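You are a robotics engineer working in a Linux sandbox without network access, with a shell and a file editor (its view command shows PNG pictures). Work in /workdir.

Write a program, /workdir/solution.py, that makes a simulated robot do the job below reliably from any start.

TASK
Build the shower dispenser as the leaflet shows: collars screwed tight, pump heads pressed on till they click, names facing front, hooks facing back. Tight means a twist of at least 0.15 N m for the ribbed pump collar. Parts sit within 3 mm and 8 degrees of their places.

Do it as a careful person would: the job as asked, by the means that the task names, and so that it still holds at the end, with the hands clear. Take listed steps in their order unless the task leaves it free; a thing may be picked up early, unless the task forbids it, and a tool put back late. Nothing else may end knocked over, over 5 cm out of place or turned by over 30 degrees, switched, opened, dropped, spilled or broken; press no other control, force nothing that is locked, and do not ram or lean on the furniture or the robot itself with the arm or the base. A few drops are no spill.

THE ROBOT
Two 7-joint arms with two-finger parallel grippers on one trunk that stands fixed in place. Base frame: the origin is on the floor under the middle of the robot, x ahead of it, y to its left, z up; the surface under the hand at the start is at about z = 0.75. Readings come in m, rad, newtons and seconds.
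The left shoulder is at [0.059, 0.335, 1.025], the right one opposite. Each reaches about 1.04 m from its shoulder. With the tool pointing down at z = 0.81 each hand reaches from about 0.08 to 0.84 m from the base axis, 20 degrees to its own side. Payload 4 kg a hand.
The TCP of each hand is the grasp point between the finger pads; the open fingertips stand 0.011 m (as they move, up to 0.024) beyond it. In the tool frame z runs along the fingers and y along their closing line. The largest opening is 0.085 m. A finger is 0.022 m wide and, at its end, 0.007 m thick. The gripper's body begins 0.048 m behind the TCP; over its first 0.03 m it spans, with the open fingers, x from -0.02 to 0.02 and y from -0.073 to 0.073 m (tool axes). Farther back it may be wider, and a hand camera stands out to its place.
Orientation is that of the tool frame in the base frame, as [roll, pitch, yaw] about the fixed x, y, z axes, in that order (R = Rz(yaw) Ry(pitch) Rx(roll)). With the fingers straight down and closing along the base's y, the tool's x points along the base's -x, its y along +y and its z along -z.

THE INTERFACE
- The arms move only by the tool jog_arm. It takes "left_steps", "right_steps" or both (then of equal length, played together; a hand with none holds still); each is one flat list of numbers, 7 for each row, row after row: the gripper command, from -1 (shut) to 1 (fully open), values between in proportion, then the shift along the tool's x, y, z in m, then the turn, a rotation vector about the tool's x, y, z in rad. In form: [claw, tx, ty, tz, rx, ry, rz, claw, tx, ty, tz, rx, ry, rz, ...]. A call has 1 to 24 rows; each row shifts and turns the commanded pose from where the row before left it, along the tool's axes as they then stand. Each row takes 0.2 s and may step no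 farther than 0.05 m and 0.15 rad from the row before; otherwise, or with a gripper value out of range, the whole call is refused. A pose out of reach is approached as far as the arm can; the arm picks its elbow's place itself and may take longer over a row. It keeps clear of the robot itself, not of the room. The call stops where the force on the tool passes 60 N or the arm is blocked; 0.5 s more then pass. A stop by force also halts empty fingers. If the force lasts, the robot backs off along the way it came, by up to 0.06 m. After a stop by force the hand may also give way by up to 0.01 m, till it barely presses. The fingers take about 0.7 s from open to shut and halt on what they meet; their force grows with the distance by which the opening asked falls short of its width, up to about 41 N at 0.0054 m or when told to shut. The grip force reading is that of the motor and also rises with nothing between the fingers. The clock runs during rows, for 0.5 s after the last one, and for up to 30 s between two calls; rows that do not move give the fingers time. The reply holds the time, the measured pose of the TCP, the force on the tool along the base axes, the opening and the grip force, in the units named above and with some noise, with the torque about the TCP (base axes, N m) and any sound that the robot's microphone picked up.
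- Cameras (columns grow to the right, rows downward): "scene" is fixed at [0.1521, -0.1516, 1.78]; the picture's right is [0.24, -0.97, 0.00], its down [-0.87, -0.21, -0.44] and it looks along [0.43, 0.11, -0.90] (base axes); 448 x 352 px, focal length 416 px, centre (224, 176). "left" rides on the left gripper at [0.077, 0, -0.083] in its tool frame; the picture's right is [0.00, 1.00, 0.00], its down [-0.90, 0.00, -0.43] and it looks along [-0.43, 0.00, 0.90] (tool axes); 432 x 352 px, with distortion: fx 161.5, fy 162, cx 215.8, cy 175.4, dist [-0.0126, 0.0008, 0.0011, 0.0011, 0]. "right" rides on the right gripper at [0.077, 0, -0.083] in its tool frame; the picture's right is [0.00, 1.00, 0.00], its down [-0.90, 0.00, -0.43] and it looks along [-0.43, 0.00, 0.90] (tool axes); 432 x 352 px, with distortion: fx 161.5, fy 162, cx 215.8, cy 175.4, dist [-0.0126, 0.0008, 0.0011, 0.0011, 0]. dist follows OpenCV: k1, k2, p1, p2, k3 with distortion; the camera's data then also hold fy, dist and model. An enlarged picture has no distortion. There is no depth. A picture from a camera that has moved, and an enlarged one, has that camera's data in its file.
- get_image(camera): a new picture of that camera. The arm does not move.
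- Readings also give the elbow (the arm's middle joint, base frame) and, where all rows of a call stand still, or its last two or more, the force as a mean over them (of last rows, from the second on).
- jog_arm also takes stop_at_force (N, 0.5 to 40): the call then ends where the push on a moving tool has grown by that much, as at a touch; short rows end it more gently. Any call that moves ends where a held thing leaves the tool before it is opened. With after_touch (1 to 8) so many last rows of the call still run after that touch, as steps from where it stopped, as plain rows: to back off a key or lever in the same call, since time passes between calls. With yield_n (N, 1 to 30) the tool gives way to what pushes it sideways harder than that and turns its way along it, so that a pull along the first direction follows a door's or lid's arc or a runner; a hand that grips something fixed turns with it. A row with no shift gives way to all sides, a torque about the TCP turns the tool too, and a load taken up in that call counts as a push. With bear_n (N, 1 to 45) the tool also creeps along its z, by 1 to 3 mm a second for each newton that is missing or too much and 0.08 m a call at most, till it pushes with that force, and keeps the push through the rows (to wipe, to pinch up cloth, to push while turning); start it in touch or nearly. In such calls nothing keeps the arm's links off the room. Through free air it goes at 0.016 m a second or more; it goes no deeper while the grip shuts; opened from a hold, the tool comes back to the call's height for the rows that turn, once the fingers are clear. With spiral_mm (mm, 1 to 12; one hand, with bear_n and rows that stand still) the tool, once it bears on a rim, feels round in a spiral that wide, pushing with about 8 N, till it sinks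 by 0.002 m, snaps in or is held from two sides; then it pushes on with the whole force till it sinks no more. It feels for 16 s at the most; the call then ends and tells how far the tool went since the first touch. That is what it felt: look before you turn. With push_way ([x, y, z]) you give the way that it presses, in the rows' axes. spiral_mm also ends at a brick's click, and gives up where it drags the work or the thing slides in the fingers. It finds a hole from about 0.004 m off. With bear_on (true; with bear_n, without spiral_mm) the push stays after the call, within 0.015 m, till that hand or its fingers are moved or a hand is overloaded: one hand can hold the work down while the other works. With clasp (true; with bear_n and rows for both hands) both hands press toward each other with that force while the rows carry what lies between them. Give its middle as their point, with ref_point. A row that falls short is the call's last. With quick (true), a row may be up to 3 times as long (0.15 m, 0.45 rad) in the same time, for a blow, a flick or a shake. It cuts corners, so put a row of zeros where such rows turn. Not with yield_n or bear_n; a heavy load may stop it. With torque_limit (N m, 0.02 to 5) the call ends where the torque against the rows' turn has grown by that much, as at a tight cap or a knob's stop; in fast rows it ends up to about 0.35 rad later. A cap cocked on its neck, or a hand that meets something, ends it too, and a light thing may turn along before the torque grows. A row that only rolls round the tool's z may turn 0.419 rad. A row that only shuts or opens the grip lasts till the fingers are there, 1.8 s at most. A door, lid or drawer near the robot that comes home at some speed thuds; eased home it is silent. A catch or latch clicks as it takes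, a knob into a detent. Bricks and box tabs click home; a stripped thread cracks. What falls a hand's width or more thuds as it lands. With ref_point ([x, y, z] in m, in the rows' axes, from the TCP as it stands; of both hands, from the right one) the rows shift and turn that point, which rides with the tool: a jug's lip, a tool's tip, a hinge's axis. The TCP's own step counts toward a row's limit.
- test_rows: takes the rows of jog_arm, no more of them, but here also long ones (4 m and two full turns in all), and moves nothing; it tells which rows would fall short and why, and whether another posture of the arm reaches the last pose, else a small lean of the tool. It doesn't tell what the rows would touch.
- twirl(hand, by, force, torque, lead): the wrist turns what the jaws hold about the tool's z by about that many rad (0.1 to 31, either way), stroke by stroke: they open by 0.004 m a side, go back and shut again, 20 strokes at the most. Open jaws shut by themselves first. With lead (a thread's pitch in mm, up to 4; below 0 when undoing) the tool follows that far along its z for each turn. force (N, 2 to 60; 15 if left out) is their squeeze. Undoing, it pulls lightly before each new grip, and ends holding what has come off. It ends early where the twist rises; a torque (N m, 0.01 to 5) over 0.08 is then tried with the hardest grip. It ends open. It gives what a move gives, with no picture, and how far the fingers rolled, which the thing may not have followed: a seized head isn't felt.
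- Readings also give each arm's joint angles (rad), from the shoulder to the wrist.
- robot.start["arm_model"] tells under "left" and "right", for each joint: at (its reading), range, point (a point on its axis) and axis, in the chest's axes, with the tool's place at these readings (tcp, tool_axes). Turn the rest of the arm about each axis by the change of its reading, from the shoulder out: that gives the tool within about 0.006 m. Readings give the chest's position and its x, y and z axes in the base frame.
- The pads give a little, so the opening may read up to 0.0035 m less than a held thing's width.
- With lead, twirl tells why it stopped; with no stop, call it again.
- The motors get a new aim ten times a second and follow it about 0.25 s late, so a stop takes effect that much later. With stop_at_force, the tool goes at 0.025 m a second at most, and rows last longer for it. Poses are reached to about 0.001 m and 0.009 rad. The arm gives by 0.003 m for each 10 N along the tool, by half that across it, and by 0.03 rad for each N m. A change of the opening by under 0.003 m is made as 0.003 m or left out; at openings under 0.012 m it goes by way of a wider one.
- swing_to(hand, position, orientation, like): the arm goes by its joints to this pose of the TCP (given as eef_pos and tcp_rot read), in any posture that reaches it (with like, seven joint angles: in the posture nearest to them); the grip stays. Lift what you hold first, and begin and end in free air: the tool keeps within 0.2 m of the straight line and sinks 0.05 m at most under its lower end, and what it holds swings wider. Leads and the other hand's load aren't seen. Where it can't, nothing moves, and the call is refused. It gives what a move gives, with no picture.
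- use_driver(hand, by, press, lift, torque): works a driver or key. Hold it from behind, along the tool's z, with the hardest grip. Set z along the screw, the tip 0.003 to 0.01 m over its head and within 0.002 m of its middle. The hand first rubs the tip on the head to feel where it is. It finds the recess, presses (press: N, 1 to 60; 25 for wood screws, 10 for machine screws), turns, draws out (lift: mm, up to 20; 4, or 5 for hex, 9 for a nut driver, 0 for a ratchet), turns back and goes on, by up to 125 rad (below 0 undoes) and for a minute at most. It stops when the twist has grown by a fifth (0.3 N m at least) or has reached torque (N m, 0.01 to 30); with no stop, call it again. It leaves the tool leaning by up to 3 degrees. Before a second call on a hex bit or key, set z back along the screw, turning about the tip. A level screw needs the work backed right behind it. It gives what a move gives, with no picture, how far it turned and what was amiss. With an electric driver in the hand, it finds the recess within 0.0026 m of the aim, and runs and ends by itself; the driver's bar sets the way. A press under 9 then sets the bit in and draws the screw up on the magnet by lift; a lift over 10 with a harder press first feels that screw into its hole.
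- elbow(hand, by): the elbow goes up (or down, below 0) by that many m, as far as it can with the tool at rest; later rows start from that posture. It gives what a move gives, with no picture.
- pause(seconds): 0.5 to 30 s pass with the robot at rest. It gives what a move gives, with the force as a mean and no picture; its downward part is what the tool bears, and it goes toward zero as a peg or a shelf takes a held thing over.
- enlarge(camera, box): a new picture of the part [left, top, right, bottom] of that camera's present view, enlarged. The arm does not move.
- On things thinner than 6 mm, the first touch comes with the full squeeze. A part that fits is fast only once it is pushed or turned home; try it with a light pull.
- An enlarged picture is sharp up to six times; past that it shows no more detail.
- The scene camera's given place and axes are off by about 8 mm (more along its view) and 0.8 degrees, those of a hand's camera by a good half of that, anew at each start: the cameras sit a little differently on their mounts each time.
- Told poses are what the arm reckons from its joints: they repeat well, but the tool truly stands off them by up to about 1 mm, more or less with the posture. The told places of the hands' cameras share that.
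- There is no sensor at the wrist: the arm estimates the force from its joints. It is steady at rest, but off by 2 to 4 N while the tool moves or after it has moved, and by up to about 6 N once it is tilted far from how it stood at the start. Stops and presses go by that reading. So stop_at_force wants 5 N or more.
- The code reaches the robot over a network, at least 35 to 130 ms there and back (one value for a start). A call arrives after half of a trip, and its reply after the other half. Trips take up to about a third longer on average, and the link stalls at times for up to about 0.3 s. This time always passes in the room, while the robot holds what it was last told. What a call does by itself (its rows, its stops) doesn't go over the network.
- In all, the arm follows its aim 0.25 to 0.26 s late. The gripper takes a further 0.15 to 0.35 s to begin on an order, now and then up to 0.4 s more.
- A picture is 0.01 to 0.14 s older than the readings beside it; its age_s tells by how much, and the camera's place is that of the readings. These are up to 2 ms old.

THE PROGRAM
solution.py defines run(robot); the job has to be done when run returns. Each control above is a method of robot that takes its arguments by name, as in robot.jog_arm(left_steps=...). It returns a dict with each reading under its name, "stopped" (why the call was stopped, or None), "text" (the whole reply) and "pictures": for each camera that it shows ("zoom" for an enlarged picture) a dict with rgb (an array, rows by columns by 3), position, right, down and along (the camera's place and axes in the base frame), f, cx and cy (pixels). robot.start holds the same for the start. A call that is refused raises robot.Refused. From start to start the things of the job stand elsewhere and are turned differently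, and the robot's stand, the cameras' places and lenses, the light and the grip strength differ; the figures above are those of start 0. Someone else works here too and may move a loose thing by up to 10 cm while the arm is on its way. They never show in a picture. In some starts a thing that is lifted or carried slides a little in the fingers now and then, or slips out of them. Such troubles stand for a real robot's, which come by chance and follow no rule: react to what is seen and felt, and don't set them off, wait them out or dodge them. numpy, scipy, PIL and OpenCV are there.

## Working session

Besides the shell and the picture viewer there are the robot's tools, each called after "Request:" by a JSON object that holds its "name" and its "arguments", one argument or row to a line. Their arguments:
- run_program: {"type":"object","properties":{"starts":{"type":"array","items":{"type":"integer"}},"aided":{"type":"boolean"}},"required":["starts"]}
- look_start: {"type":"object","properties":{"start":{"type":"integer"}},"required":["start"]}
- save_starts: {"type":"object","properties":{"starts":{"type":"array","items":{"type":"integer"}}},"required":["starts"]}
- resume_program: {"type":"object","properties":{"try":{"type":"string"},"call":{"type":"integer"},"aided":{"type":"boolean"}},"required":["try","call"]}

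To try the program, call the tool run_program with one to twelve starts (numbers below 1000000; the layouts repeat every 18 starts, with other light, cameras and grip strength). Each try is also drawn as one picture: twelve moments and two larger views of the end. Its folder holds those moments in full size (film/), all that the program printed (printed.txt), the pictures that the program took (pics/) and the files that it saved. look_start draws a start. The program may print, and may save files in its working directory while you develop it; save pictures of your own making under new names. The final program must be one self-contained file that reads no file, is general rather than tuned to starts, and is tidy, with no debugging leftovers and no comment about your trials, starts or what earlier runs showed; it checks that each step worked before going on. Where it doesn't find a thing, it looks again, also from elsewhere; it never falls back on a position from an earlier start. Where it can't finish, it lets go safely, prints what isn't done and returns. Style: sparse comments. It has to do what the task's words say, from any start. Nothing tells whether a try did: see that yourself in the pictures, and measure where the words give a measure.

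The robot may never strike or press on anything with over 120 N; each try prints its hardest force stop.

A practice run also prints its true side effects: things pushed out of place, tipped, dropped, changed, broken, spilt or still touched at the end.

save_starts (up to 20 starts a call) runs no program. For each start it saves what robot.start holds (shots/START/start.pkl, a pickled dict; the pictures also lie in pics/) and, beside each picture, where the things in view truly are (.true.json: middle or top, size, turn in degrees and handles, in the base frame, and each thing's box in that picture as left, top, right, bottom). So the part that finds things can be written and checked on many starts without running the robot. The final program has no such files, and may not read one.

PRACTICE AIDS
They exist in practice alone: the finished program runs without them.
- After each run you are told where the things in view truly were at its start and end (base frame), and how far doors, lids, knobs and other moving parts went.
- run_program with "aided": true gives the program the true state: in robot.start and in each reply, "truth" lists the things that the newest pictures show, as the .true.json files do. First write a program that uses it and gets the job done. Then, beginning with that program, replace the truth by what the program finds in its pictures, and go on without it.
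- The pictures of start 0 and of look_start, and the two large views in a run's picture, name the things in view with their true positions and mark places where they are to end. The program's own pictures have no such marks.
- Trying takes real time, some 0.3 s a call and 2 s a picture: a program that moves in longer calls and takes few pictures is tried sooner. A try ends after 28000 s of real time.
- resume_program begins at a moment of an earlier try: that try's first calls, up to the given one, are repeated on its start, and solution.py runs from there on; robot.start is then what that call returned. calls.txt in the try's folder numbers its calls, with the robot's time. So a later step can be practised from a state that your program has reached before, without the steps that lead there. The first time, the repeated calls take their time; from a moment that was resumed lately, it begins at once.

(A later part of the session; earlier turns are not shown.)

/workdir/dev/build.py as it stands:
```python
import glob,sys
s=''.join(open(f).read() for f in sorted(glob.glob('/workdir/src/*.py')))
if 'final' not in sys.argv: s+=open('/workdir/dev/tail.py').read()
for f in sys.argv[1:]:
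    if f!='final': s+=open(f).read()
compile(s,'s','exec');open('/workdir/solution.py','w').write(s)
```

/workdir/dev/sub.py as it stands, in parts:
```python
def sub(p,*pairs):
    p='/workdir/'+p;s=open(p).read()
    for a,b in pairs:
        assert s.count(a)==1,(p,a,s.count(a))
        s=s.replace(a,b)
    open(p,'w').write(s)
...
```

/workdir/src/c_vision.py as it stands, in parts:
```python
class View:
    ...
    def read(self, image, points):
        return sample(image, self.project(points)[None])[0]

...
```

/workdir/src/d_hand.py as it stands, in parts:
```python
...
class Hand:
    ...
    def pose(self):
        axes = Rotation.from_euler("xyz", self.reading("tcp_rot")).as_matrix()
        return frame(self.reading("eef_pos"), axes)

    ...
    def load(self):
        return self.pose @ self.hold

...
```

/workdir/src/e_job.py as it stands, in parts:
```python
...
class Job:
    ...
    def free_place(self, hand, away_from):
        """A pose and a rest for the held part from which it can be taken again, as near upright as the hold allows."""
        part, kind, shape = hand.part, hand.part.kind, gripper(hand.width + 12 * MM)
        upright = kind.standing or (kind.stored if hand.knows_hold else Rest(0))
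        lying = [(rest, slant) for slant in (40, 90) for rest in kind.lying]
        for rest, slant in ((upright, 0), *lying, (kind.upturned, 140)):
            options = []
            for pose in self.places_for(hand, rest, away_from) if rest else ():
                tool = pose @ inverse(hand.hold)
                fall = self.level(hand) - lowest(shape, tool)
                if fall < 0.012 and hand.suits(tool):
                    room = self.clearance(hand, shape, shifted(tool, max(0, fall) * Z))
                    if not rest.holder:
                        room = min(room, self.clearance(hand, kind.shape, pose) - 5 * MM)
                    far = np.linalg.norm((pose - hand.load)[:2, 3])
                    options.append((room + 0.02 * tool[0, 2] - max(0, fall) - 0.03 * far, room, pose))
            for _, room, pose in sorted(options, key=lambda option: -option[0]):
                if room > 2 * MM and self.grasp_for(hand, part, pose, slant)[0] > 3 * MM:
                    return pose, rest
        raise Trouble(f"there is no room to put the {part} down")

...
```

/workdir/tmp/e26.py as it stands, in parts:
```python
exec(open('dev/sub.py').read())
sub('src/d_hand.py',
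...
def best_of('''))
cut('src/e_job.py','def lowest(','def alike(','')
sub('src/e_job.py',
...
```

```bash
cd /workdir && python3 - <<'E'
exec(open('dev/sub.py').read())
sub('src/e_job.py',('''        lying = [(rest, slant) for slant in (40, 90) for rest in kind.lying]
''','''        lying = [(rest, slant) for slant in (40, 90) for rest in kind.lying]
        wish = hand.load[:2, 3] if hand.knows_hold else self.site[:2, 3] + [0.05, hand.side * 0.2]
'''),('''                    far = np.linalg.norm((pose - hand.load)[:2, 3])
''','''                    far = np.linalg.norm(pose[:2, 3] - wish)
'''))
E
export OMP_NUM_THREADS=1; (SHIFT=1 timeout 550 python3 dev/mock.py 0 3 > tmp/m1.txt 2>&1 &) ; SHIFT=1 timeout 550 python3 dev/mock.py 12 7 > tmp/m2.txt 2>&1; sleep 10; cat tmp/m1.txt tmp/m2.txt | grep -v -e heights -e Looking | cut -c1-250; cat dev/recover.py
```

```text
# recover.py KINDWORD seed0 seed1 : mock from just before that kind's step until the dropped part is fitted
import sys,io,contextlib
word,a,b=sys.argv[1],int(sys.argv[2]),int(sys.argv[3]);verbose=len(sys.argv)>4;sys.argv=sys.argv[:1]
exec(open('/workdir/dev/mock.py').read())
CASES={'pump':[(127,1,[464.8,-296.9,762.5,0,82.6,87.1]),(128,2,[443.3,-278.7,762.3,0,82.4,31.8]),(142,0,[450.2,-253.8,762,-.6,77.2,54.5]),(142,1,[446,-248.7,776.9,-179.6,78.1,7.7]),(142,2,[416.2,-190.9,762.3,0,82.6,-9.7]),(142,1,[495.1,-254.5,762.8,0,82.5,122.2])],
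'hook':[(130,1,[596.3,-86.8,762.2,0,74,-4.9]),(131,0,[589.2,141.7,766.8,90,0,68.1]),(133,0,[612.7,-256.3,791.3,-175.5,87.4,-174.4]),(137,1,[635.7,-259.2,763,165.4,-89.8,79.9]),(135,1,[669.1,-59.6,767.9,-90.1,.1,-179.8])],
'seal':[(131,2,[588.3,66.9,766.2,2.3,61,-153.1])],'head':[(127,0,[566.6,92.2,760.1,-78.2,-10.9,-4.7])]}
if verbose:
    _g=Job.grasp_for
    def gf(s,h,p,pose,slant,*but):
        r=_g(s,h,p,pose,slant,*but)
        if sys._getframe(1).f_code.co_name=='moves_for': print('   grasp',p,slant,'room %.1f'%(r[0]*1000),r[1] and ('w%.0f '%(r[1].width*1000)+desc(pose@r[1].pose)))
        return r
    Job.grasp_for=gf
for seed in range(a,b):
    case=CASES[word][-seed-1] if seed<0 else None
    M=Mock(case[0]%18 if case else seed%18,word,abs(seed));M.forced=case and case[2];M.skip=0;j=Job(M);j.site=j.left.base=j.right.base=M.w.left.base.copy();j.order=('orange','green','blue')
    first=next(i for i,(k,c) in enumerate(STEPS) if k.name.endswith(word));n=first+(case[1] if case else M.rng.integers(2 if word=='hook' else 3));M.carryat=0
    for k,c in STEPS[:n]:
        p=min([p for p in M.w.parts if p.kind is k and p.colour==j.colour_for(k,c) and not p.seated],key=lambda p:abs(p.middle[1]-j.site[1,3]))
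        if p.rest.holder: j.vacant.append((k,frame([*apply(p.pose,Z*p.rest.hidden/2)[:2],.76+p.rest.height],turn(Z*heading(p.pose)))));M.w.vacant.append(j.vacant[-1])
        p.in_base=frame(k.seat+Y*c*(113 if k is HOOKS else PITCH)*MM);p.pose=j.site@p.in_base;p.column=c
    j.parts=[copy.copy(p) for p in M.w.parts];j.steps=STEPS[n:];k,c=STEPS[n];h=j.hand_for(k);M.at=M.rng.integers(3,14);out=io.StringIO();t=time.time();res='ok'
    with contextlib.redirect_stdout(sys.stdout if verbose else out):
        try:
            j.park(j.left);j.park(j.right)
            while j.steps and j.steps[0][0] is k: j.mount_part(h,*j.steps[0]);del j.steps[0]
        except Trouble as e: res='FAIL '+str(e)
    L=out.getvalue().split('\n');bad={' / '.join(k):round(v*1000) for k,v in M.worst.items() if v<(.004 if k[0].startswith('trav') else -.0015) and not k[0].startswith(('press','calib'))}
    print(word,seed,res,'downs',sum('put down' in l for l in L),'drags',sum('drag' in l for l in L),'looks',sum('Looking' in l for l in L),'%.0fs'%(time.time()-t),bad or '',next((l[9:] for l in L if 'dropped' in l),'') if res!='ok' or bad else '',flush=True)grep: (standard input): binary file matches
```

```bash
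cd /workdir && sleep 30; cat tmp/m1.txt tmp/m2.txt | grep -a -v -e heights -e Looking | cut -c1-250; pgrep -f mock.py
```

```text
  put down green name plate 656.0 10.0 759.8 | 0.0 0.0 -30.0 tool 656.0 10.0 803.1 | 180.0 0.0 150.0
  put down green bottle 656.0 55.0 758.7 | 0.0 0.0 180.0 tool 656.0 55.0 820.2 | -180.0 0.0 -90.0
  put down neck seal 611.0 55.0 760.3 | 0.0 0.0 90.0 tool 611.0 55.0 787.6 | 180.0 0.0 -90.0
  put down pump 611.0 -260.0 760.3 | 0.0 0.0 -120.0 tool 611.0 -260.0 859.7 | 180.0 0.0 60.0
  put down collar 656.0 -260.0 760.3 | -0.0 0.0 0.0 tool 656.0 -260.0 786.7 | -180.0 0.0 180.0
  put down pump head 566.0 -337.6 760.3 | 0.0 -0.0 90.0 tool 566.0 -337.6 788.2 | -180.0 0.0 -90.0
  put down hook 611.0 -338.0 760.3 | 0.0 0.0 -90.0 tool 606.9 -350.0 877.7 | -180.0 -10.0 0.0
['0'] calls 529 rows 4152 pics 191 33s {'lower_in seal / bottle': 0, 'pick pump / pump': 1, 'put pump / pump': 1, 'put_down pump / pump': 1}
  put down green name plate 611.0 205.0 759.8 | 0.0 0.0 0.0 tool 611.0 205.0 803.1 | 180.0 0.0 180.0
  put down green bottle 611.0 250.0 758.7 | 0.0 -0.0 150.0 tool 611.0 250.0 820.2 | 180.0 0.0 -120.0
  put down neck seal 611.0 205.0 760.3 | 0.0 0.0 -120.0 tool 611.0 205.0 787.6 | 180.0 0.0 60.0
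  put down pump 611.0 -110.0 760.3 | 0.0 0.0 -120.0 tool 611.0 -110.0 859.7 | 180.0 0.0 60.0
  put down collar 656.0 -110.0 760.3 | 0.0 0.0 0.0 tool 656.0 -110.0 786.7 | 180.0 0.0 180.0
  put down pump head 566.0 -187.6 760.3 | 0.0 0.0 90.0 tool 566.0 -187.6 788.2 | -180.0 0.0 -90.0
  put down hook 611.0 -188.0 760.3 | 0.0 0.0 -90.0 tool 606.9 -200.0 877.7 | -180.0 -10.0 0.0
['3'] calls 530 rows 4195 pics 191 33s {'lower_in seal / bottle': 0, 'pick pump / pump': 1, 'put pump / pump': 1, 'put_down pump / pump': 1}
  put down green name plate 431.0 75.0 759.8 | 0.0 0.0 0.0 tool 431.0 75.0 803.1 | -180.0 0.0 -180.0
  put down green bottle 431.0 75.0 758.7 | 0.0 0.0 -0.0 tool 431.0 75.0 820.2 | 180.0 0.0 -0.0
  put down neck seal 431.0 75.0 760.3 | 0.0 0.0 0.0 tool 431.0 75.0 787.6 | 180.0 0.0 180.0
  put down pump 431.0 75.0 760.3 | 0.0 0.0 -120.0 tool 431.0 75.0 859.7 | 180.0 0.0 60.0
  put down collar 431.0 75.0 760.3 | 0.0 0.0 0.0 tool 431.0 75.0 786.7 | 180.0 0.0 180.0
  put down pump head 643.6 75.0 760.3 | 0.0 0.0 -180.0 tool 643.6 75.0 788.2 | -180.0 0.0 0.0
  put down hook 566.0 -93.0 760.3 | -0.0 0.0 -90.0 tool 561.9 -105.0 877.7 | -180.0 -10.0 -0.0
['12'] calls 538 rows 4252 pics 191 34s {'travel  / head': 7, 'lower_in seal / bottle': 0, 'pick pump / pump': 1, 'put pump / pump': 1, 'put_down pump / pump': 1, 'travel head / head': 7, 'travel hook / head': 6, 'travel hook / collar': 10}
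  put down green name plate 656.0 345.0 759.8 | 0.0 0.0 90.0 tool 656.0 345.0 803.1 | 180.0 0.0 -90.0
  put down green bottle 611.0 300.0 758.7 | -0.0 -0.0 60.0 tool 611.0 300.0 820.2 | 180.0 0.0 60.0
  put down neck seal 611.0 255.0 760.3 | 0.0 0.0 -120.0 tool 611.0 255.0 787.6 | 180.0 0.0 60.0
  put down pump 611.0 -60.0 760.3 | 0.0 0.0 -120.0 tool 611.0 -60.0 859.7 | 180.0 0.0 60.0
  put down collar 656.0 -60.0 760.3 | 0.0 0.0 0.0 tool 656.0 -60.0 786.7 | 180.0 0.0 180.0
  put down pump head 578.4 -150.0 760.3 | 0.0 0.0 0.0 tool 578.4 -150.0 788.2 | 180.0 0.0 180.0
  put down hook 611.0 -138.0 760.3 | 0.0 0.0 -90.0 tool 606.9 -150.0 877.7 | -180.0 -10.0 0.0
['12'] calls 536 rows 4317 pics 191 34s {'lower_in seal / bottle': 0, 'pick pump / pump': 1, 'put pump / pump': 1, 'put_down pump / pump': 1, 'travel hook / head': 6, 'travel hook / collar': 10}
  put down green name plate 656.0 65.0 759.8 | 0.0 0.0 90.0 tool 656.0 65.0 803.1 | -180.0 0.0 -90.0
  put down green bottle 611.0 155.0 758.7 | 0.0 0.0 90.0 tool 611.0 155.0 820.2 | 180.0 0.0 90.0
  put down neck seal 611.0 155.0 760.3 | 0.0 0.0 90.0 tool 611.0 155.0 787.6 | 180.0 0.0 -90.0
  put down pump 611.0 -160.0 760.3 | 0.0 0.0 -120.0 tool 611.0 -160.0 859.7 | 180.0 0.0 60.0
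  put down collar 656.0 -160.0 760.3 | -0.0 0.0 0.0 tool 656.0 -160.0 786.7 | -180.0 0.0 180.0
  put down pump head 566.0 -237.6 760.3 | 0.0 -0.0 90.0 tool 566.0 -237.6 788.2 | -180.0 0.0 -90.0
  put down hook 611.0 -238.0 760.3 | -0.0 0.0 -90.0 tool 606.9 -250.0 877.7 | -180.0 -10.0 0.0
['7'] calls 530 rows 4223 pics 191 34s {'lower_in seal / bottle': 0, 'pick pump / pump': 1, 'put pump / pump': 1, 'put_down pump / pump': 1}
```

```bash
cd /workdir && python3 dev/build.py && cp -r src src_028
```

```text
(no output)
```

Request:
{"name": "run_program", "arguments": {
  "starts": [144,148,154,156,157,158,159,160,161,162,164,168]
}}

```text
start 144: the program ran to its end; ended at 1656 s after 888 calls; force stops 1, the hardest at 60 N; side effects: none; picture: runs/028_start144/film.png
truly, at the start (base frame, m): orange dispenser bottle middle [0.606, 0.144, 0.803], turned -131.0 degrees; neck seal middle [0.535, 0.215, 0.775], turned -90.0 degrees; dispenser pump middle [0.44, -0.315, 0.814], turned -90.0 degrees; orange name plate middle [0.455, 0.055, 0.78], turned -90.0 degrees; green dispenser bottle middle [0.594, 0.059, 0.803], turned 144.0 degrees; neck seal middle [0.535, 0.135, 0.775], turned -90.0 degrees; dispenser pump middle [0.44, -0.395, 0.814], turned -90.0 degrees; green name plate middle [0.455, 0.215, 0.78], turned -90.0 degrees; blue dispenser bottle middle [0.689, 0.312, 0.8], turned -139.0 degrees; neck seal middle [0.535, 0.055, 0.775], turned -90.0 degrees; dispenser pump middle [0.44, -0.475, 0.814], turned -90.0 degrees; blue name plate middle [0.455, 0.135, 0.78], turned -90.0 degrees; hanging hook middle [0.679, -0.355, 0.814], turned -90.0 degrees; hanging hook middle [0.679, -0.435, 0.814], turned -90.0 degrees;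 ribbed pump collar middle [0.59, -0.315, 0.769], turned -90.0 degrees; pump head middle [0.507, -0.315, 0.77], turned -90.0 degrees
truly, at the end (base frame, m): orange dispenser bottle middle [0.546, -0.055, 0.811], turned -89.0 degrees; neck seal middle [0.546, -0.055, 0.852], turned -86.0 degrees; orange name plate middle [0.498, -0.055, 0.784], turned -90.0 degrees; green dispenser bottle middle [0.546, -0.123, 0.811], turned 180.0 degrees; neck seal middle [0.546, -0.123, 0.852], turned -93.0 degrees; green name plate middle [0.499, -0.123, 0.784], turned -90.0 degrees; blue dispenser bottle middle [0.547, -0.19, 0.811], turned -180.0 degrees; neck seal middle [0.547, -0.19, 0.852], turned -64.0 degrees; dispenser pump middle [0.548, -0.19, 0.837], turned -61.0 degrees; blue name plate middle [0.5, -0.191, 0.784], turned -90.0 degrees; hanging hook middle [0.576, -0.009, 0.821], turned -90.0 degrees; hanging hook middle [0.575, -0.235, 0.822], turned -90.0 degrees; ribbed pump collar middle [0.546, -0.055, 0.853], turned 77.0 degrees; pump head middle [0.533, -0.054, 0.89], turned -90.0 degrees; ribbed pump collar middle [0.546, -0.123, 0.853], turned 68.0 degrees; ribbed pump collar middle [0.547, -0.19, 0.853], turned 85.0 degrees
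Looking again, as the neck seal doesn't go in.
Looking again, as the pump head has slipped out.
Looking again, as the pump head has slipped out.
real 3662 cpu 532

start 148: the program ran to its end; ended at 1278 s after 659 calls; force stops 0; side effects: none; picture: runs/028_start148/film.png
truly, at the start (base frame, m): orange dispenser bottle middle [0.702, 0.295, 0.803], turned -86.0 degrees; neck seal middle [0.535, 0.365, 0.775], turned -90.0 degrees; dispenser pump middle [0.44, -0.165, 0.814], turned -90.0 degrees; orange name plate middle [0.455, 0.205, 0.78], turned -90.0 degrees; green dispenser bottle middle [0.65, 0.205, 0.803], turned -90.0 degrees; neck seal middle [0.535, 0.285, 0.775], turned -90.0 degrees; dispenser pump middle [0.44, -0.245, 0.814], turned -90.0 degrees; green name plate middle [0.455, 0.365, 0.78], turned -90.0 degrees; blue dispenser bottle middle [0.585, 0.23, 0.803], turned 180.0 degrees; neck seal middle [0.535, 0.205, 0.775], turned -90.0 degrees; dispenser pump middle [0.44, -0.325, 0.814], turned -90.0 degrees; blue name plate middle [0.455, 0.285, 0.78], turned -90.0 degrees; hanging hook middle [0.679, -0.205, 0.814], turned -90.0 degrees; hanging hook middle [0.679, -0.285, 0.814], turned -90.0 degrees; ribbed pump collar middle [0.59, -0.165, 0.769], turned -90.0 degrees; pump head middle [0.507, -0.165, 0.77], turned -90.0 degrees
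truly, at the end (base frame, m): orange dispenser bottle middle [0.544, 0.095, 0.811], turned -90.0 degrees; neck seal middle [0.545, 0.096, 0.852], turned -89.0 degrees; dispenser pump middle [0.545, 0.095, 0.837], turned -90.0 degrees; orange name plate middle [0.498, 0.095, 0.784], turned -90.0 degrees; green dispenser bottle middle [0.545, 0.027, 0.811], turned -90.0 degrees; neck seal middle [0.545, 0.027, 0.852], turned -110.0 degrees; dispenser pump middle [0.545, 0.027, 0.837], turned -76.0 degrees; green name plate middle [0.499, 0.026, 0.784], turned -90.0 degrees; blue dispenser bottle middle [0.545, -0.041, 0.811], turned 90.0 degrees; neck seal middle [0.545, -0.041, 0.852], turned -77.0 degrees; dispenser pump middle [0.545, -0.041, 0.837], turned -80.0 degrees; blue name plate middle [0.498, -0.041, 0.784], turned -90.0 degrees; hanging hook middle [0.574, 0.141, 0.821], turned -90.0 degrees; hanging hook middle [0.576, -0.085, 0.822], turned -90.0 degrees; ribbed pump collar middle [0.544, 0.095, 0.853], turned 78.0 degrees; pump head middle [0.532, 0.095, 0.89], turned -90.0 degrees
Looking again, as the collar has slipped out.
Looking again, as the pump head isn't where it was.
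real 2781 cpu 163

start 154: the program ran to its end; ended at 1387 s after 713 calls; force stops 0; side effects: none; picture: runs/028_start154/film.png
truly, at the start (base frame, m): orange dispenser bottle middle [0.625, 0.391, 0.803], turned -110.0 degrees; neck seal middle [0.535, 0.315, 0.775], turned -90.0 degrees; dispenser pump middle [0.44, -0.215, 0.814], turned -90.0 degrees; orange name plate middle [0.455, 0.155, 0.78], turned -90.0 degrees; green dispenser bottle middle [0.595, 0.161, 0.803], turned 25.0 degrees; neck seal middle [0.535, 0.235, 0.775], turned -90.0 degrees; dispenser pump middle [0.44, -0.295, 0.814], turned -90.0 degrees; green name plate middle [0.455, 0.315, 0.78], turned -90.0 degrees; blue dispenser bottle middle [0.467, 0.387, 0.803], turned 105.0 degrees; neck seal middle [0.535, 0.155, 0.775], turned -90.0 degrees; dispenser pump middle [0.44, -0.375, 0.814], turned -90.0 degrees; blue name plate middle [0.455, 0.235, 0.78], turned -90.0 degrees; hanging hook middle [0.679, -0.255, 0.814], turned -90.0 degrees; hanging hook middle [0.679, -0.335, 0.814], turned -90.0 degrees; ribbed pump collar middle [0.59, -0.215, 0.769], turned -90.0 degrees; pump head middle [0.507, -0.215, 0.77], turned -90.0 degrees
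truly, at the end (base frame, m): orange dispenser bottle middle [0.544, 0.044, 0.811], turned -90.0 degrees; neck seal middle [0.544, 0.044, 0.852], turned -110.0 degrees; dispenser pump middle [0.544, 0.044, 0.837], turned -132.0 degrees; orange name plate middle [0.498, 0.045, 0.784], turned -90.0 degrees; green dispenser bottle middle [0.544, -0.024, 0.811], turned 0.0 degrees; neck seal middle [0.543, -0.023, 0.852], turned -86.0 degrees; dispenser pump middle [0.544, -0.023, 0.837], turned -69.0 degrees; green name plate middle [0.498, -0.023, 0.784], turned -90.0 degrees; blue dispenser bottle middle [0.544, -0.092, 0.811], turned 90.0 degrees; neck seal middle [0.544, -0.092, 0.852], turned -158.0 degrees; dispenser pump middle [0.544, -0.092, 0.837], turned -137.0 degrees; blue name plate middle [0.497, -0.091, 0.784], turned -90.0 degrees; hanging hook middle [0.573, 0.09, 0.822], turned -90.0 degrees; hanging hook middle [0.573, -0.136, 0.822], turned -90.0 degrees; ribbed pump collar middle [0.544, 0.044, 0.853], turned -56.0 degrees; pump head middle [0.532, 0.045, 0.891], turned -90.0 degrees
Looking again, as the collar has fallen off its seat.
real 2780 cpu 129

start 156: the program ran to its end; ended at 1174 s after 625 calls; force stops 0; side effects: none; picture: runs/028_start156/film.png
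truly, at the start (base frame, m): orange dispenser bottle middle [0.685, 0.483, 0.803], turned -59.0 degrees; neck seal middle [0.535, 0.415, 0.775], turned -90.0 degrees; dispenser pump middle [0.44, -0.115, 0.814], turned -90.0 degrees; orange name plate middle [0.455, 0.255, 0.78], turned -90.0 degrees; green dispenser bottle middle [0.65, 0.255, 0.803], turned -90.0 degrees; neck seal middle [0.535, 0.335, 0.775], turned -90.0 degrees; dispenser pump middle [0.44, -0.195, 0.814], turned -90.0 degrees; green name plate middle [0.455, 0.415, 0.78], turned -90.0 degrees; blue dispenser bottle middle [0.404, 0.46, 0.803], turned -43.0 degrees; neck seal middle [0.535, 0.255, 0.775], turned -90.0 degrees; dispenser pump middle [0.44, -0.275, 0.814], turned -90.0 degrees; blue name plate middle [0.455, 0.335, 0.78], turned -90.0 degrees; hanging hook middle [0.679, -0.155, 0.814], turned -90.0 degrees; hanging hook middle [0.679, -0.235, 0.814], turned -90.0 degrees; ribbed pump collar middle [0.59, -0.115, 0.769], turned -90.0 degrees; pump head middle [0.507, -0.115, 0.77], turned -90.0 degrees
truly, at the end (base frame, m): orange dispenser bottle middle [0.543, 0.148, 0.811], turned -92.0 degrees; neck seal middle [0.543, 0.148, 0.852], turned -78.0 degrees; orange name plate middle [0.497, 0.149, 0.784], turned -92.0 degrees; green dispenser bottle middle [0.541, 0.08, 0.811], turned -92.0 degrees; neck seal middle [0.541, 0.08, 0.852], turned -80.0 degrees; dispenser pump middle [0.541, 0.08, 0.837], turned -97.0 degrees; green name plate middle [0.495, 0.081, 0.784], turned -92.0 degrees; blue dispenser bottle middle [0.539, 0.011, 0.811], turned -2.0 degrees; neck seal middle [0.538, 0.011, 0.852], turned -107.0 degrees; dispenser pump middle [0.538, 0.012,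 0.837], turned -96.0 degrees; blue name plate middle [0.492, 0.013, 0.784], turned -92.0 degrees; hanging hook middle [0.575, 0.192, 0.821], turned -92.0 degrees; hanging hook middle [0.568, -0.034, 0.821], turned -92.0 degrees; ribbed pump collar middle [0.543, 0.148, 0.853], turned 72.0 degrees; pump head middle [0.531, 0.149, 0.891], turned -91.0 degrees; ribbed pump collar middle [0.541, 0.08, 0.853], turned 75.0 degrees
real 2584 cpu 107

start 157: the program ran to its end; ended at 1210 s after 647 calls; force stops 0; side effects: none; picture: runs/028_start157/film.png
truly, at the start (base frame, m): orange dispenser bottle middle [0.409, 0.355, 0.803], turned 168.0 degrees; neck seal middle [0.535, 0.365, 0.775], turned -90.0 degrees; dispenser pump middle [0.44, -0.165, 0.814], turned -90.0 degrees; orange name plate middle [0.455, 0.205, 0.78], turned -90.0 degrees; green dispenser bottle middle [0.65, 0.205, 0.803], turned -90.0 degrees; neck seal middle [0.535, 0.285, 0.775], turned -90.0 degrees; dispenser pump middle [0.44, -0.245, 0.814], turned -90.0 degrees; green name plate middle [0.455, 0.365, 0.78], turned -90.0 degrees; blue dispenser bottle middle [0.634, 0.425, 0.803], turned 88.0 degrees; neck seal middle [0.535, 0.205, 0.775], turned -90.0 degrees; dispenser pump middle [0.44, -0.325, 0.814], turned -90.0 degrees; blue name plate middle [0.455, 0.285, 0.78], turned -90.0 degrees; hanging hook middle [0.679, -0.205, 0.814], turned -90.0 degrees; hanging hook middle [0.679, -0.285, 0.814], turned -90.0 degrees; ribbed pump collar middle [0.59, -0.165, 0.769], turned -90.0 degrees; pump head middle [0.507, -0.165, 0.77], turned -90.0 degrees
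truly, at the end (base frame, m): orange dispenser bottle middle [0.544, 0.094, 0.811], turned 179.0 degrees; neck seal middle [0.544, 0.094, 0.852], turned -92.0 degrees; dispenser pump middle [0.545, 0.094, 0.837], turned -93.0 degrees; orange name plate middle [0.497, 0.095, 0.784], turned -90.0 degrees; green dispenser bottle middle [0.544, 0.026, 0.811], turned -90.0 degrees; neck seal middle [0.544, 0.026, 0.852], turned -86.0 degrees; dispenser pump middle [0.544, 0.026, 0.837], turned -72.0 degrees; green name plate middle [0.497, 0.026, 0.784], turned -90.0 degrees; blue dispenser bottle middle [0.544, -0.042, 0.811], turned 91.0 degrees; neck seal middle [0.544, -0.043, 0.852], turned -93.0 degrees; dispenser pump middle [0.545, -0.042, 0.837], turned -96.0 degrees; blue name plate middle [0.498, -0.041, 0.784], turned -90.0 degrees; hanging hook middle [0.574, 0.14, 0.821], turned -90.0 degrees; hanging hook middle [0.574, -0.086, 0.821], turned -90.0 degrees; ribbed pump collar middle [0.544, 0.094, 0.853], turned 79.0 degrees; pump head middle [0.532, 0.094, 0.891], turned -90.0 degrees
real 2581 cpu 108

start 158: the program ran to its end; ended at 2352 s after 1477 calls; force stops 0; side effects: none; picture: runs/028_start158/film.png
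truly, at the start (base frame, m): orange dispenser bottle middle [0.608, 0.417, 0.803], turned 114.0 degrees; neck seal middle [0.535, 0.365, 0.775], turned -90.0 degrees; dispenser pump middle [0.44, -0.165, 0.814], turned -90.0 degrees; orange name plate middle [0.455, 0.205, 0.78], turned -90.0 degrees; green dispenser bottle middle [0.65, 0.205, 0.803], turned -90.0 degrees; neck seal middle [0.535, 0.285, 0.775], turned -90.0 degrees; dispenser pump middle [0.44, -0.245, 0.814], turned -90.0 degrees; green name plate middle [0.455, 0.365, 0.78], turned -90.0 degrees; blue dispenser bottle middle [0.412, 0.395, 0.803], turned 93.0 degrees; neck seal middle [0.535, 0.205, 0.775], turned -90.0 degrees; dispenser pump middle [0.44, -0.325, 0.814], turned -90.0 degrees; blue name plate middle [0.455, 0.285, 0.78], turned -90.0 degrees; hanging hook middle [0.679, -0.205, 0.814], turned -90.0 degrees; hanging hook middle [0.679, -0.285, 0.814], turned -90.0 degrees; ribbed pump collar middle [0.59, -0.165, 0.769], turned -90.0 degrees; pump head middle [0.507, -0.165, 0.77], turned -90.0 degrees
truly, at the end (base frame, m): orange dispenser bottle middle [0.545, 0.096, 0.811], turned 90.0 degrees; neck seal middle [0.545, 0.096, 0.852], turned 11.0 degrees; dispenser pump middle [0.545, 0.096, 0.837], turned -80.0 degrees; orange name plate middle [0.499, 0.096, 0.784], turned -90.0 degrees; green dispenser bottle middle [0.545, 0.028, 0.811], turned -91.0 degrees; neck seal middle [0.545, 0.028, 0.852], turned -72.0 degrees; dispenser pump middle [0.545, 0.028, 0.837], turned -73.0 degrees; green name plate middle [0.498, 0.028, 0.784], turned -90.0 degrees; blue dispenser bottle middle [0.544, -0.04, 0.811], turned 90.0 degrees; neck seal middle [0.544, -0.04,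 0.852], turned -91.0 degrees; dispenser pump middle [0.544, -0.04, 0.837], turned -93.0 degrees; blue name plate middle [0.498, -0.04, 0.784], turned -90.0 degrees; hanging hook middle [0.702, -0.289, 0.788], turned 88.0 degrees; hanging hook middle [0.576, 0.141, 0.821], turned -90.0 degrees; ribbed pump collar middle [0.545, 0.096, 0.853], turned 80.0 degrees; pump head middle [0.532, 0.097, 0.891], turned -92.0 degrees
Looking again, as the neck seal has slipped out.
Looking again, as the hook isn't in its seat.
Looking again, as the right arm met something.
Looking again, as the hook has slipped out.
Looking again, as the hook isn't where it was.
Looking again, as the hook can't be got at.
Looking again, as the hook can't be got at.
Looking again, as the hook doesn't go in.
Looking again, as the hook doesn't go in.
Looking again, as the hook doesn't go in.
Looking again, as the hook doesn't go in.
Looking again, as the hook doesn't go in.
Looking again, as the hook doesn't go in.
Stopped, as a hook can't be fitted. Not done: the right hook
real 4834 cpu 425

start 159: the program ran to its end; ended at 169 s after 82 calls; force stops 0; side effects: none; picture: runs/028_start159/film.png
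truly, at the start (base frame, m): orange dispenser bottle middle [0.703, 0.278, 0.803], turned 58.0 degrees; neck seal middle [0.535, 0.315, 0.775], turned -90.0 degrees; dispenser pump middle [0.44, -0.215, 0.814], turned -90.0 degrees; orange name plate middle [0.455, 0.155, 0.78], turned -90.0 degrees; green dispenser bottle middle [0.65, 0.155, 0.803], turned -90.0 degrees; neck seal middle [0.535, 0.235, 0.775], turned -90.0 degrees; dispenser pump middle [0.44, -0.295, 0.814], turned -90.0 degrees; green name plate middle [0.455, 0.315, 0.78], turned -90.0 degrees; blue dispenser bottle middle [0.607, 0.353, 0.803], turned 139.0 degrees; neck seal middle [0.535, 0.155, 0.775], turned -90.0 degrees; dispenser pump middle [0.44, -0.375, 0.814], turned -90.0 degrees; blue name plate middle [0.455, 0.235, 0.78], turned -90.0 degrees; hanging hook middle [0.679, -0.255, 0.814], turned -90.0 degrees; hanging hook middle [0.679, -0.335, 0.814], turned -90.0 degrees; ribbed pump collar middle [0.59, -0.215, 0.769], turned -90.0 degrees; pump head middle [0.507, -0.215, 0.77], turned -90.0 degrees
truly, at the end (base frame, m): orange dispenser bottle middle [0.703, 0.278, 0.803], turned 58.0 degrees; neck seal middle [0.535, 0.315, 0.775], turned -90.0 degrees; dispenser pump middle [0.44, -0.215, 0.814], turned -90.0 degrees; orange name plate middle [0.455, 0.155, 0.78], turned -90.0 degrees; green dispenser bottle middle [0.65, 0.155, 0.803], turned -90.0 degrees; neck seal middle [0.535, 0.235, 0.775], turned -90.0 degrees; dispenser pump middle [0.44, -0.295, 0.814], turned -90.0 degrees; green name plate middle [0.455, 0.315, 0.78], turned -90.0 degrees; blue dispenser bottle middle [0.607, 0.353, 0.803], turned 139.0 degrees; neck seal middle [0.535, 0.155, 0.775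], turned -90.0 degrees; dispenser pump middle [0.44, -0.375, 0.814], turned -90.0 degrees; blue name plate middle [0.455, 0.235, 0.78], turned -90.0 degrees; hanging hook middle [0.679, -0.255, 0.814], turned -90.0 degrees; hanging hook middle [0.679, -0.335, 0.814], turned -90.0 degrees; ribbed pump collar middle [0.59, -0.215, 0.769], turned -90.0 degrees; pump head middle [0.507, -0.215, 0.77], turned -90.0 degrees
Looking again, as the left arm can't reach its place.
Looking again, as the left arm can't reach its place.
Looking again, as the left arm can't reach its place.
Stopped, as the left camera can't be calibrated. Not done: the right name plate, the middle name plate, the left name plate, the right bottle, the middle bottle, the left bottle, the right neck seal, the middle neck seal, the left neck seal, the left pump, the middle pump, the right pump, the left collar, the middle collar, the right collar, the left pump head, the middle pump head, the right pump head, the left hook, the right hook
real 357 cpu 49

start 160: the program ran to its end; ended at 1100 s after 596 calls; force stops 0; side effects: none; picture: runs/028_start160/film.png
truly, at the start (base frame, m): orange dispenser bottle middle [0.598, 0.286, 0.803], turned -33.0 degrees; neck seal middle [0.535, 0.265, 0.775], turned -90.0 degrees; dispenser pump middle [0.44, -0.265, 0.814], turned -90.0 degrees; orange name plate middle [0.455, 0.105, 0.78], turned -90.0 degrees; green dispenser bottle middle [0.605, 0.115, 0.803], turned 66.0 degrees; neck seal middle [0.535, 0.185, 0.775], turned -90.0 degrees; dispenser pump middle [0.44, -0.345, 0.814], turned -90.0 degrees; green name plate middle [0.455, 0.265, 0.78], turned -90.0 degrees; blue dispenser bottle middle [0.51, 0.332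, 0.803], turned -7.0 degrees; neck seal middle [0.535, 0.105, 0.775], turned -90.0 degrees; dispenser pump middle [0.44, -0.425, 0.814], turned -90.0 degrees; blue name plate middle [0.455, 0.185, 0.78], turned -90.0 degrees; hanging hook middle [0.679, -0.305, 0.814], turned -90.0 degrees; hanging hook middle [0.679, -0.385, 0.814], turned -90.0 degrees; ribbed pump collar middle [0.59, -0.265, 0.769], turned -90.0 degrees; pump head middle [0.507, -0.265, 0.77], turned -90.0 degrees
truly, at the end (base frame, m): orange dispenser bottle middle [0.542, -0.006, 0.811], turned 2.0 degrees; neck seal middle [0.542, -0.007, 0.852], turned -80.0 degrees; dispenser pump middle [0.542, -0.006, 0.837], turned -97.0 degrees; orange name plate middle [0.495, -0.008, 0.784], turned -88.0 degrees; green dispenser bottle middle [0.545, -0.073, 0.811], turned 92.0 degrees; neck seal middle [0.545, -0.073, 0.852], turned -118.0 degrees; dispenser pump middle [0.546, -0.072, 0.837], turned -119.0 degrees; green name plate middle [0.498, -0.075, 0.784], turned -88.0 degrees; blue dispenser bottle middle [0.547, -0.142, 0.811], turned 1.0 degrees; neck seal middle [0.547, -0.142, 0.852], turned -90.0 degrees; dispenser pump middle [0.547, -0.141, 0.837], turned -76.0 degrees; blue name plate middle [0.5, -0.143, 0.784], turned -88.0 degrees; hanging hook middle [0.57, 0.041, 0.822], turned -88.0 degrees; hanging hook middle [0.579, -0.185, 0.821], turned -88.0 degrees; ribbed pump collar middle [0.542, -0.006, 0.853], turned 80.0 degrees; pump head middle [0.529, -0.006, 0.891], turned -88.0 degrees
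real 2449 cpu 116

start 161: the program ran to its end; ended at 1114 s after 608 calls; force stops 0; side effects: none; picture: runs/028_start161/film.png
truly, at the start (base frame, m): orange dispenser bottle middle [0.633, 0.337, 0.803], turned -59.0 degrees; neck seal middle [0.535, 0.365, 0.775], turned -90.0 degrees; dispenser pump middle [0.44, -0.165, 0.814], turned -90.0 degrees; orange name plate middle [0.455, 0.205, 0.78], turned -90.0 degrees; green dispenser bottle middle [0.65, 0.205, 0.803], turned -90.0 degrees; neck seal middle [0.535, 0.285, 0.775], turned -90.0 degrees; dispenser pump middle [0.44, -0.245, 0.814], turned -90.0 degrees; green name plate middle [0.455, 0.365, 0.78], turned -90.0 degrees; blue dispenser bottle middle [0.405, 0.265, 0.803], turned -124.0 degrees; neck seal middle [0.535, 0.205, 0.775], turned -90.0 degrees; dispenser pump middle [0.44, -0.325, 0.814], turned -90.0 degrees; blue name plate middle [0.455, 0.285, 0.78], turned -90.0 degrees; hanging hook middle [0.679, -0.205, 0.814], turned -90.0 degrees; hanging hook middle [0.679, -0.285, 0.814], turned -90.0 degrees; ribbed pump collar middle [0.59, -0.165, 0.769], turned -90.0 degrees; pump head middle [0.507, -0.165, 0.77], turned -90.0 degrees
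truly, at the end (base frame, m): orange dispenser bottle middle [0.544, 0.094, 0.811], turned -89.0 degrees; neck seal middle [0.544, 0.094, 0.852], turned -68.0 degrees; dispenser pump middle [0.544, 0.094, 0.837], turned -88.0 degrees; orange name plate middle [0.498, 0.093, 0.784], turned -88.0 degrees; green dispenser bottle middle [0.546, 0.027, 0.811], turned -90.0 degrees; neck seal middle [0.547, 0.026, 0.852], turned -83.0 degrees; dispenser pump middle [0.546, 0.027, 0.837], turned -93.0 degrees; green name plate middle [0.499, 0.026, 0.784], turned -89.0 degrees; blue dispenser bottle middle [0.547, -0.042, 0.811], turned -89.0 degrees; neck seal middle [0.548, -0.042, 0.852], turned -51.0 degrees; dispenser pump middle [0.548, -0.042, 0.837], turned -53.0 degrees; blue name plate middle [0.502, -0.042, 0.784], turned -89.0 degrees; hanging hook middle [0.574, 0.14, 0.822], turned -89.0 degrees; hanging hook middle [0.579, -0.086, 0.821], turned -89.0 degrees; ribbed pump collar middle [0.544, 0.094, 0.853], turned 77.0 degrees; pump head middle [0.531, 0.094, 0.891], turned -90.0 degrees
real 2330 cpu 107

start 162: the program ran to its end; ended at 1124 s after 588 calls; force stops 0; side effects: none; picture: runs/028_start162/film.png
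truly, at the start (base frame, m): orange dispenser bottle middle [0.606, 0.144, 0.803], turned -130.0 degrees; neck seal middle [0.535, 0.215, 0.775], turned -90.0 degrees; dispenser pump middle [0.44, -0.315, 0.814], turned -90.0 degrees; orange name plate middle [0.455, 0.055, 0.78], turned -90.0 degrees; green dispenser bottle middle [0.594, 0.059, 0.803], turned 144.0 degrees; neck seal middle [0.535, 0.135, 0.775], turned -90.0 degrees; dispenser pump middle [0.44, -0.395, 0.814], turned -90.0 degrees; green name plate middle [0.455, 0.215, 0.78], turned -90.0 degrees; blue dispenser bottle middle [0.689, 0.312, 0.8], turned -139.0 degrees; neck seal middle [0.535, 0.055, 0.775], turned -90.0 degrees; dispenser pump middle [0.44, -0.475, 0.814], turned -90.0 degrees; blue name plate middle [0.455, 0.135, 0.78], turned -90.0 degrees; hanging hook middle [0.679, -0.355, 0.814], turned -90.0 degrees; hanging hook middle [0.68, -0.435, 0.814], turned -90.0 degrees; ribbed pump collar middle [0.59, -0.315, 0.769], turned -90.0 degrees; pump head middle [0.507, -0.315, 0.77], turned -90.0 degrees
truly, at the end (base frame, m): orange dispenser bottle middle [0.544, -0.055, 0.811], turned -90.0 degrees; neck seal middle [0.544, -0.055, 0.852], turned -104.0 degrees; dispenser pump middle [0.545, -0.055, 0.837], turned -92.0 degrees; orange name plate middle [0.498, -0.056, 0.784], turned -90.0 degrees; green dispenser bottle middle [0.544, -0.123, 0.811], turned 180.0 degrees; neck seal middle [0.544, -0.123, 0.852], turned -83.0 degrees; green name plate middle [0.498, -0.123, 0.784], turned -90.0 degrees; blue dispenser bottle middle [0.544, -0.192, 0.811], turned 180.0 degrees; neck seal middle [0.543, -0.192, 0.852], turned -92.0 degrees; dispenser pump middle [0.544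, -0.191, 0.837], turned -77.0 degrees; blue name plate middle [0.498, -0.191, 0.784], turned -90.0 degrees; hanging hook middle [0.575, -0.01, 0.821], turned -90.0 degrees; hanging hook middle [0.574, -0.236, 0.821], turned -90.0 degrees; ribbed pump collar middle [0.544, -0.055, 0.853], turned 81.0 degrees; pump head middle [0.532, -0.055, 0.891], turned -90.0 degrees; ribbed pump collar middle [0.544, -0.123, 0.853], turned 81.0 degrees
real 2477 cpu 123

start 164: the program ran to its end; ended at 1129 s after 617 calls; force stops 0; side effects: none; picture: runs/028_start164/film.png
truly, at the start (base frame, m): orange dispenser bottle middle [0.405, 0.117, 0.803], turned -133.0 degrees; neck seal middle [0.535, 0.265, 0.775], turned -90.0 degrees; dispenser pump middle [0.44, -0.265, 0.814], turned -90.0 degrees; orange name plate middle [0.455, 0.105, 0.78], turned -90.0 degrees; green dispenser bottle middle [0.65, 0.105, 0.803], turned -90.0 degrees; neck seal middle [0.535, 0.185, 0.775], turned -90.0 degrees; dispenser pump middle [0.44, -0.345, 0.814], turned -90.0 degrees; green name plate middle [0.455, 0.265, 0.78], turned -90.0 degrees; blue dispenser bottle middle [0.429, 0.364, 0.799], turned 139.0 degrees; neck seal middle [0.535, 0.105, 0.775], turned -90.0 degrees; dispenser pump middle [0.44, -0.425, 0.814], turned -90.0 degrees; blue name plate middle [0.455, 0.185, 0.78], turned -90.0 degrees; hanging hook middle [0.679, -0.305, 0.814], turned -90.0 degrees; hanging hook middle [0.679, -0.385, 0.814], turned -90.0 degrees; ribbed pump collar middle [0.59, -0.265, 0.769], turned -90.0 degrees; pump head middle [0.507, -0.265, 0.77], turned -90.0 degrees
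truly, at the end (base frame, m): orange dispenser bottle middle [0.544, -0.005, 0.811], turned -90.0 degrees; neck seal middle [0.544, -0.005, 0.852], turned -90.0 degrees; dispenser pump middle [0.544, -0.005, 0.837], turned -91.0 degrees; orange name plate middle [0.497, -0.005, 0.784], turned -90.0 degrees; green dispenser bottle middle [0.545, -0.072, 0.811], turned -90.0 degrees; neck seal middle [0.545, -0.073, 0.852], turned -71.0 degrees; dispenser pump middle [0.545, -0.072, 0.837], turned -92.0 degrees; green name plate middle [0.497, -0.074, 0.784], turned -90.0 degrees; blue dispenser bottle middle [0.545, -0.14, 0.811], turned -180.0 degrees; neck seal middle [0.544, -0.141, 0.852], turned -126.0 degrees; dispenser pump middle [0.545, -0.141, 0.837], turned -113.0 degrees; blue name plate middle [0.498, -0.141, 0.784], turned -90.0 degrees; hanging hook middle [0.574, 0.04, 0.821], turned -89.0 degrees; hanging hook middle [0.575, -0.186, 0.822], turned -89.0 degrees; ribbed pump collar middle [0.544, -0.005, 0.853], turned 75.0 degrees; pump head middle [0.532, -0.005, 0.891], turned -90.0 degrees
real 2440 cpu 116

start 168: the program ran to its end; ended at 1256 s after 668 calls; force stops 0; side effects: none; picture: runs/028_start168/film.png
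truly, at the start (base frame, m): orange dispenser bottle middle [0.656, 0.353, 0.773], turned 118.0 degrees; neck seal middle [0.535, 0.215, 0.775], turned -90.0 degrees; dispenser pump middle [0.44, -0.315, 0.814], turned -90.0 degrees; orange name plate middle [0.455, 0.055, 0.78], turned -90.0 degrees; green dispenser bottle middle [0.602, 0.057, 0.803], turned 130.0 degrees; neck seal middle [0.535, 0.135, 0.775], turned -90.0 degrees; dispenser pump middle [0.44, -0.395, 0.814], turned -90.0 degrees; green name plate middle [0.455, 0.215, 0.78], turned -90.0 degrees; blue dispenser bottle middle [0.534, 0.271, 0.803], turned 81.0 degrees; neck seal middle [0.535, 0.055, 0.775], turned -90.0 degrees; dispenser pump middle [0.44, -0.475, 0.814], turned -90.0 degrees; blue name plate middle [0.455, 0.135, 0.78], turned -90.0 degrees; hanging hook middle [0.679, -0.355, 0.814], turned -90.0 degrees; hanging hook middle [0.679, -0.435, 0.814], turned -90.0 degrees; ribbed pump collar middle [0.59, -0.315, 0.769], turned -90.0 degrees; pump head middle [0.507, -0.315, 0.77], turned -90.0 degrees
truly, at the end (base frame, m): orange dispenser bottle middle [0.545, -0.056, 0.811], turned -91.0 degrees; neck seal middle [0.544, -0.056, 0.852], turned -75.0 degrees; dispenser pump middle [0.545, -0.056, 0.837], turned -76.0 degrees; orange name plate middle [0.498, -0.056, 0.784], turned -90.0 degrees; green dispenser bottle middle [0.544, -0.124, 0.811], turned 90.0 degrees; neck seal middle [0.544, -0.124, 0.852], turned 41.0 degrees; dispenser pump middle [0.545, -0.124, 0.837], turned -89.0 degrees; green name plate middle [0.498, -0.124, 0.784], turned -90.0 degrees; blue dispenser bottle middle [0.544, -0.192, 0.811], turned 90.0 degrees; neck seal middle [0.544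, -0.192, 0.852], turned -88.0 degrees; dispenser pump middle [0.545, -0.192, 0.837], turned -77.0 degrees; blue name plate middle [0.498, -0.192, 0.784], turned -90.0 degrees; hanging hook middle [0.575, -0.011, 0.821], turned -90.0 degrees; hanging hook middle [0.574, -0.236, 0.822], turned -90.0 degrees; ribbed pump collar middle [0.545, -0.056, 0.853], turned 74.0 degrees; pump head middle [0.532, -0.056, 0.891], turned -90.0 degrees
Looking again, as the neck seal has slipped out.
Looking again, as the neck seal isn't where it was.
Looking again, as the pump has slipped out.
real 2626 cpu 163
```

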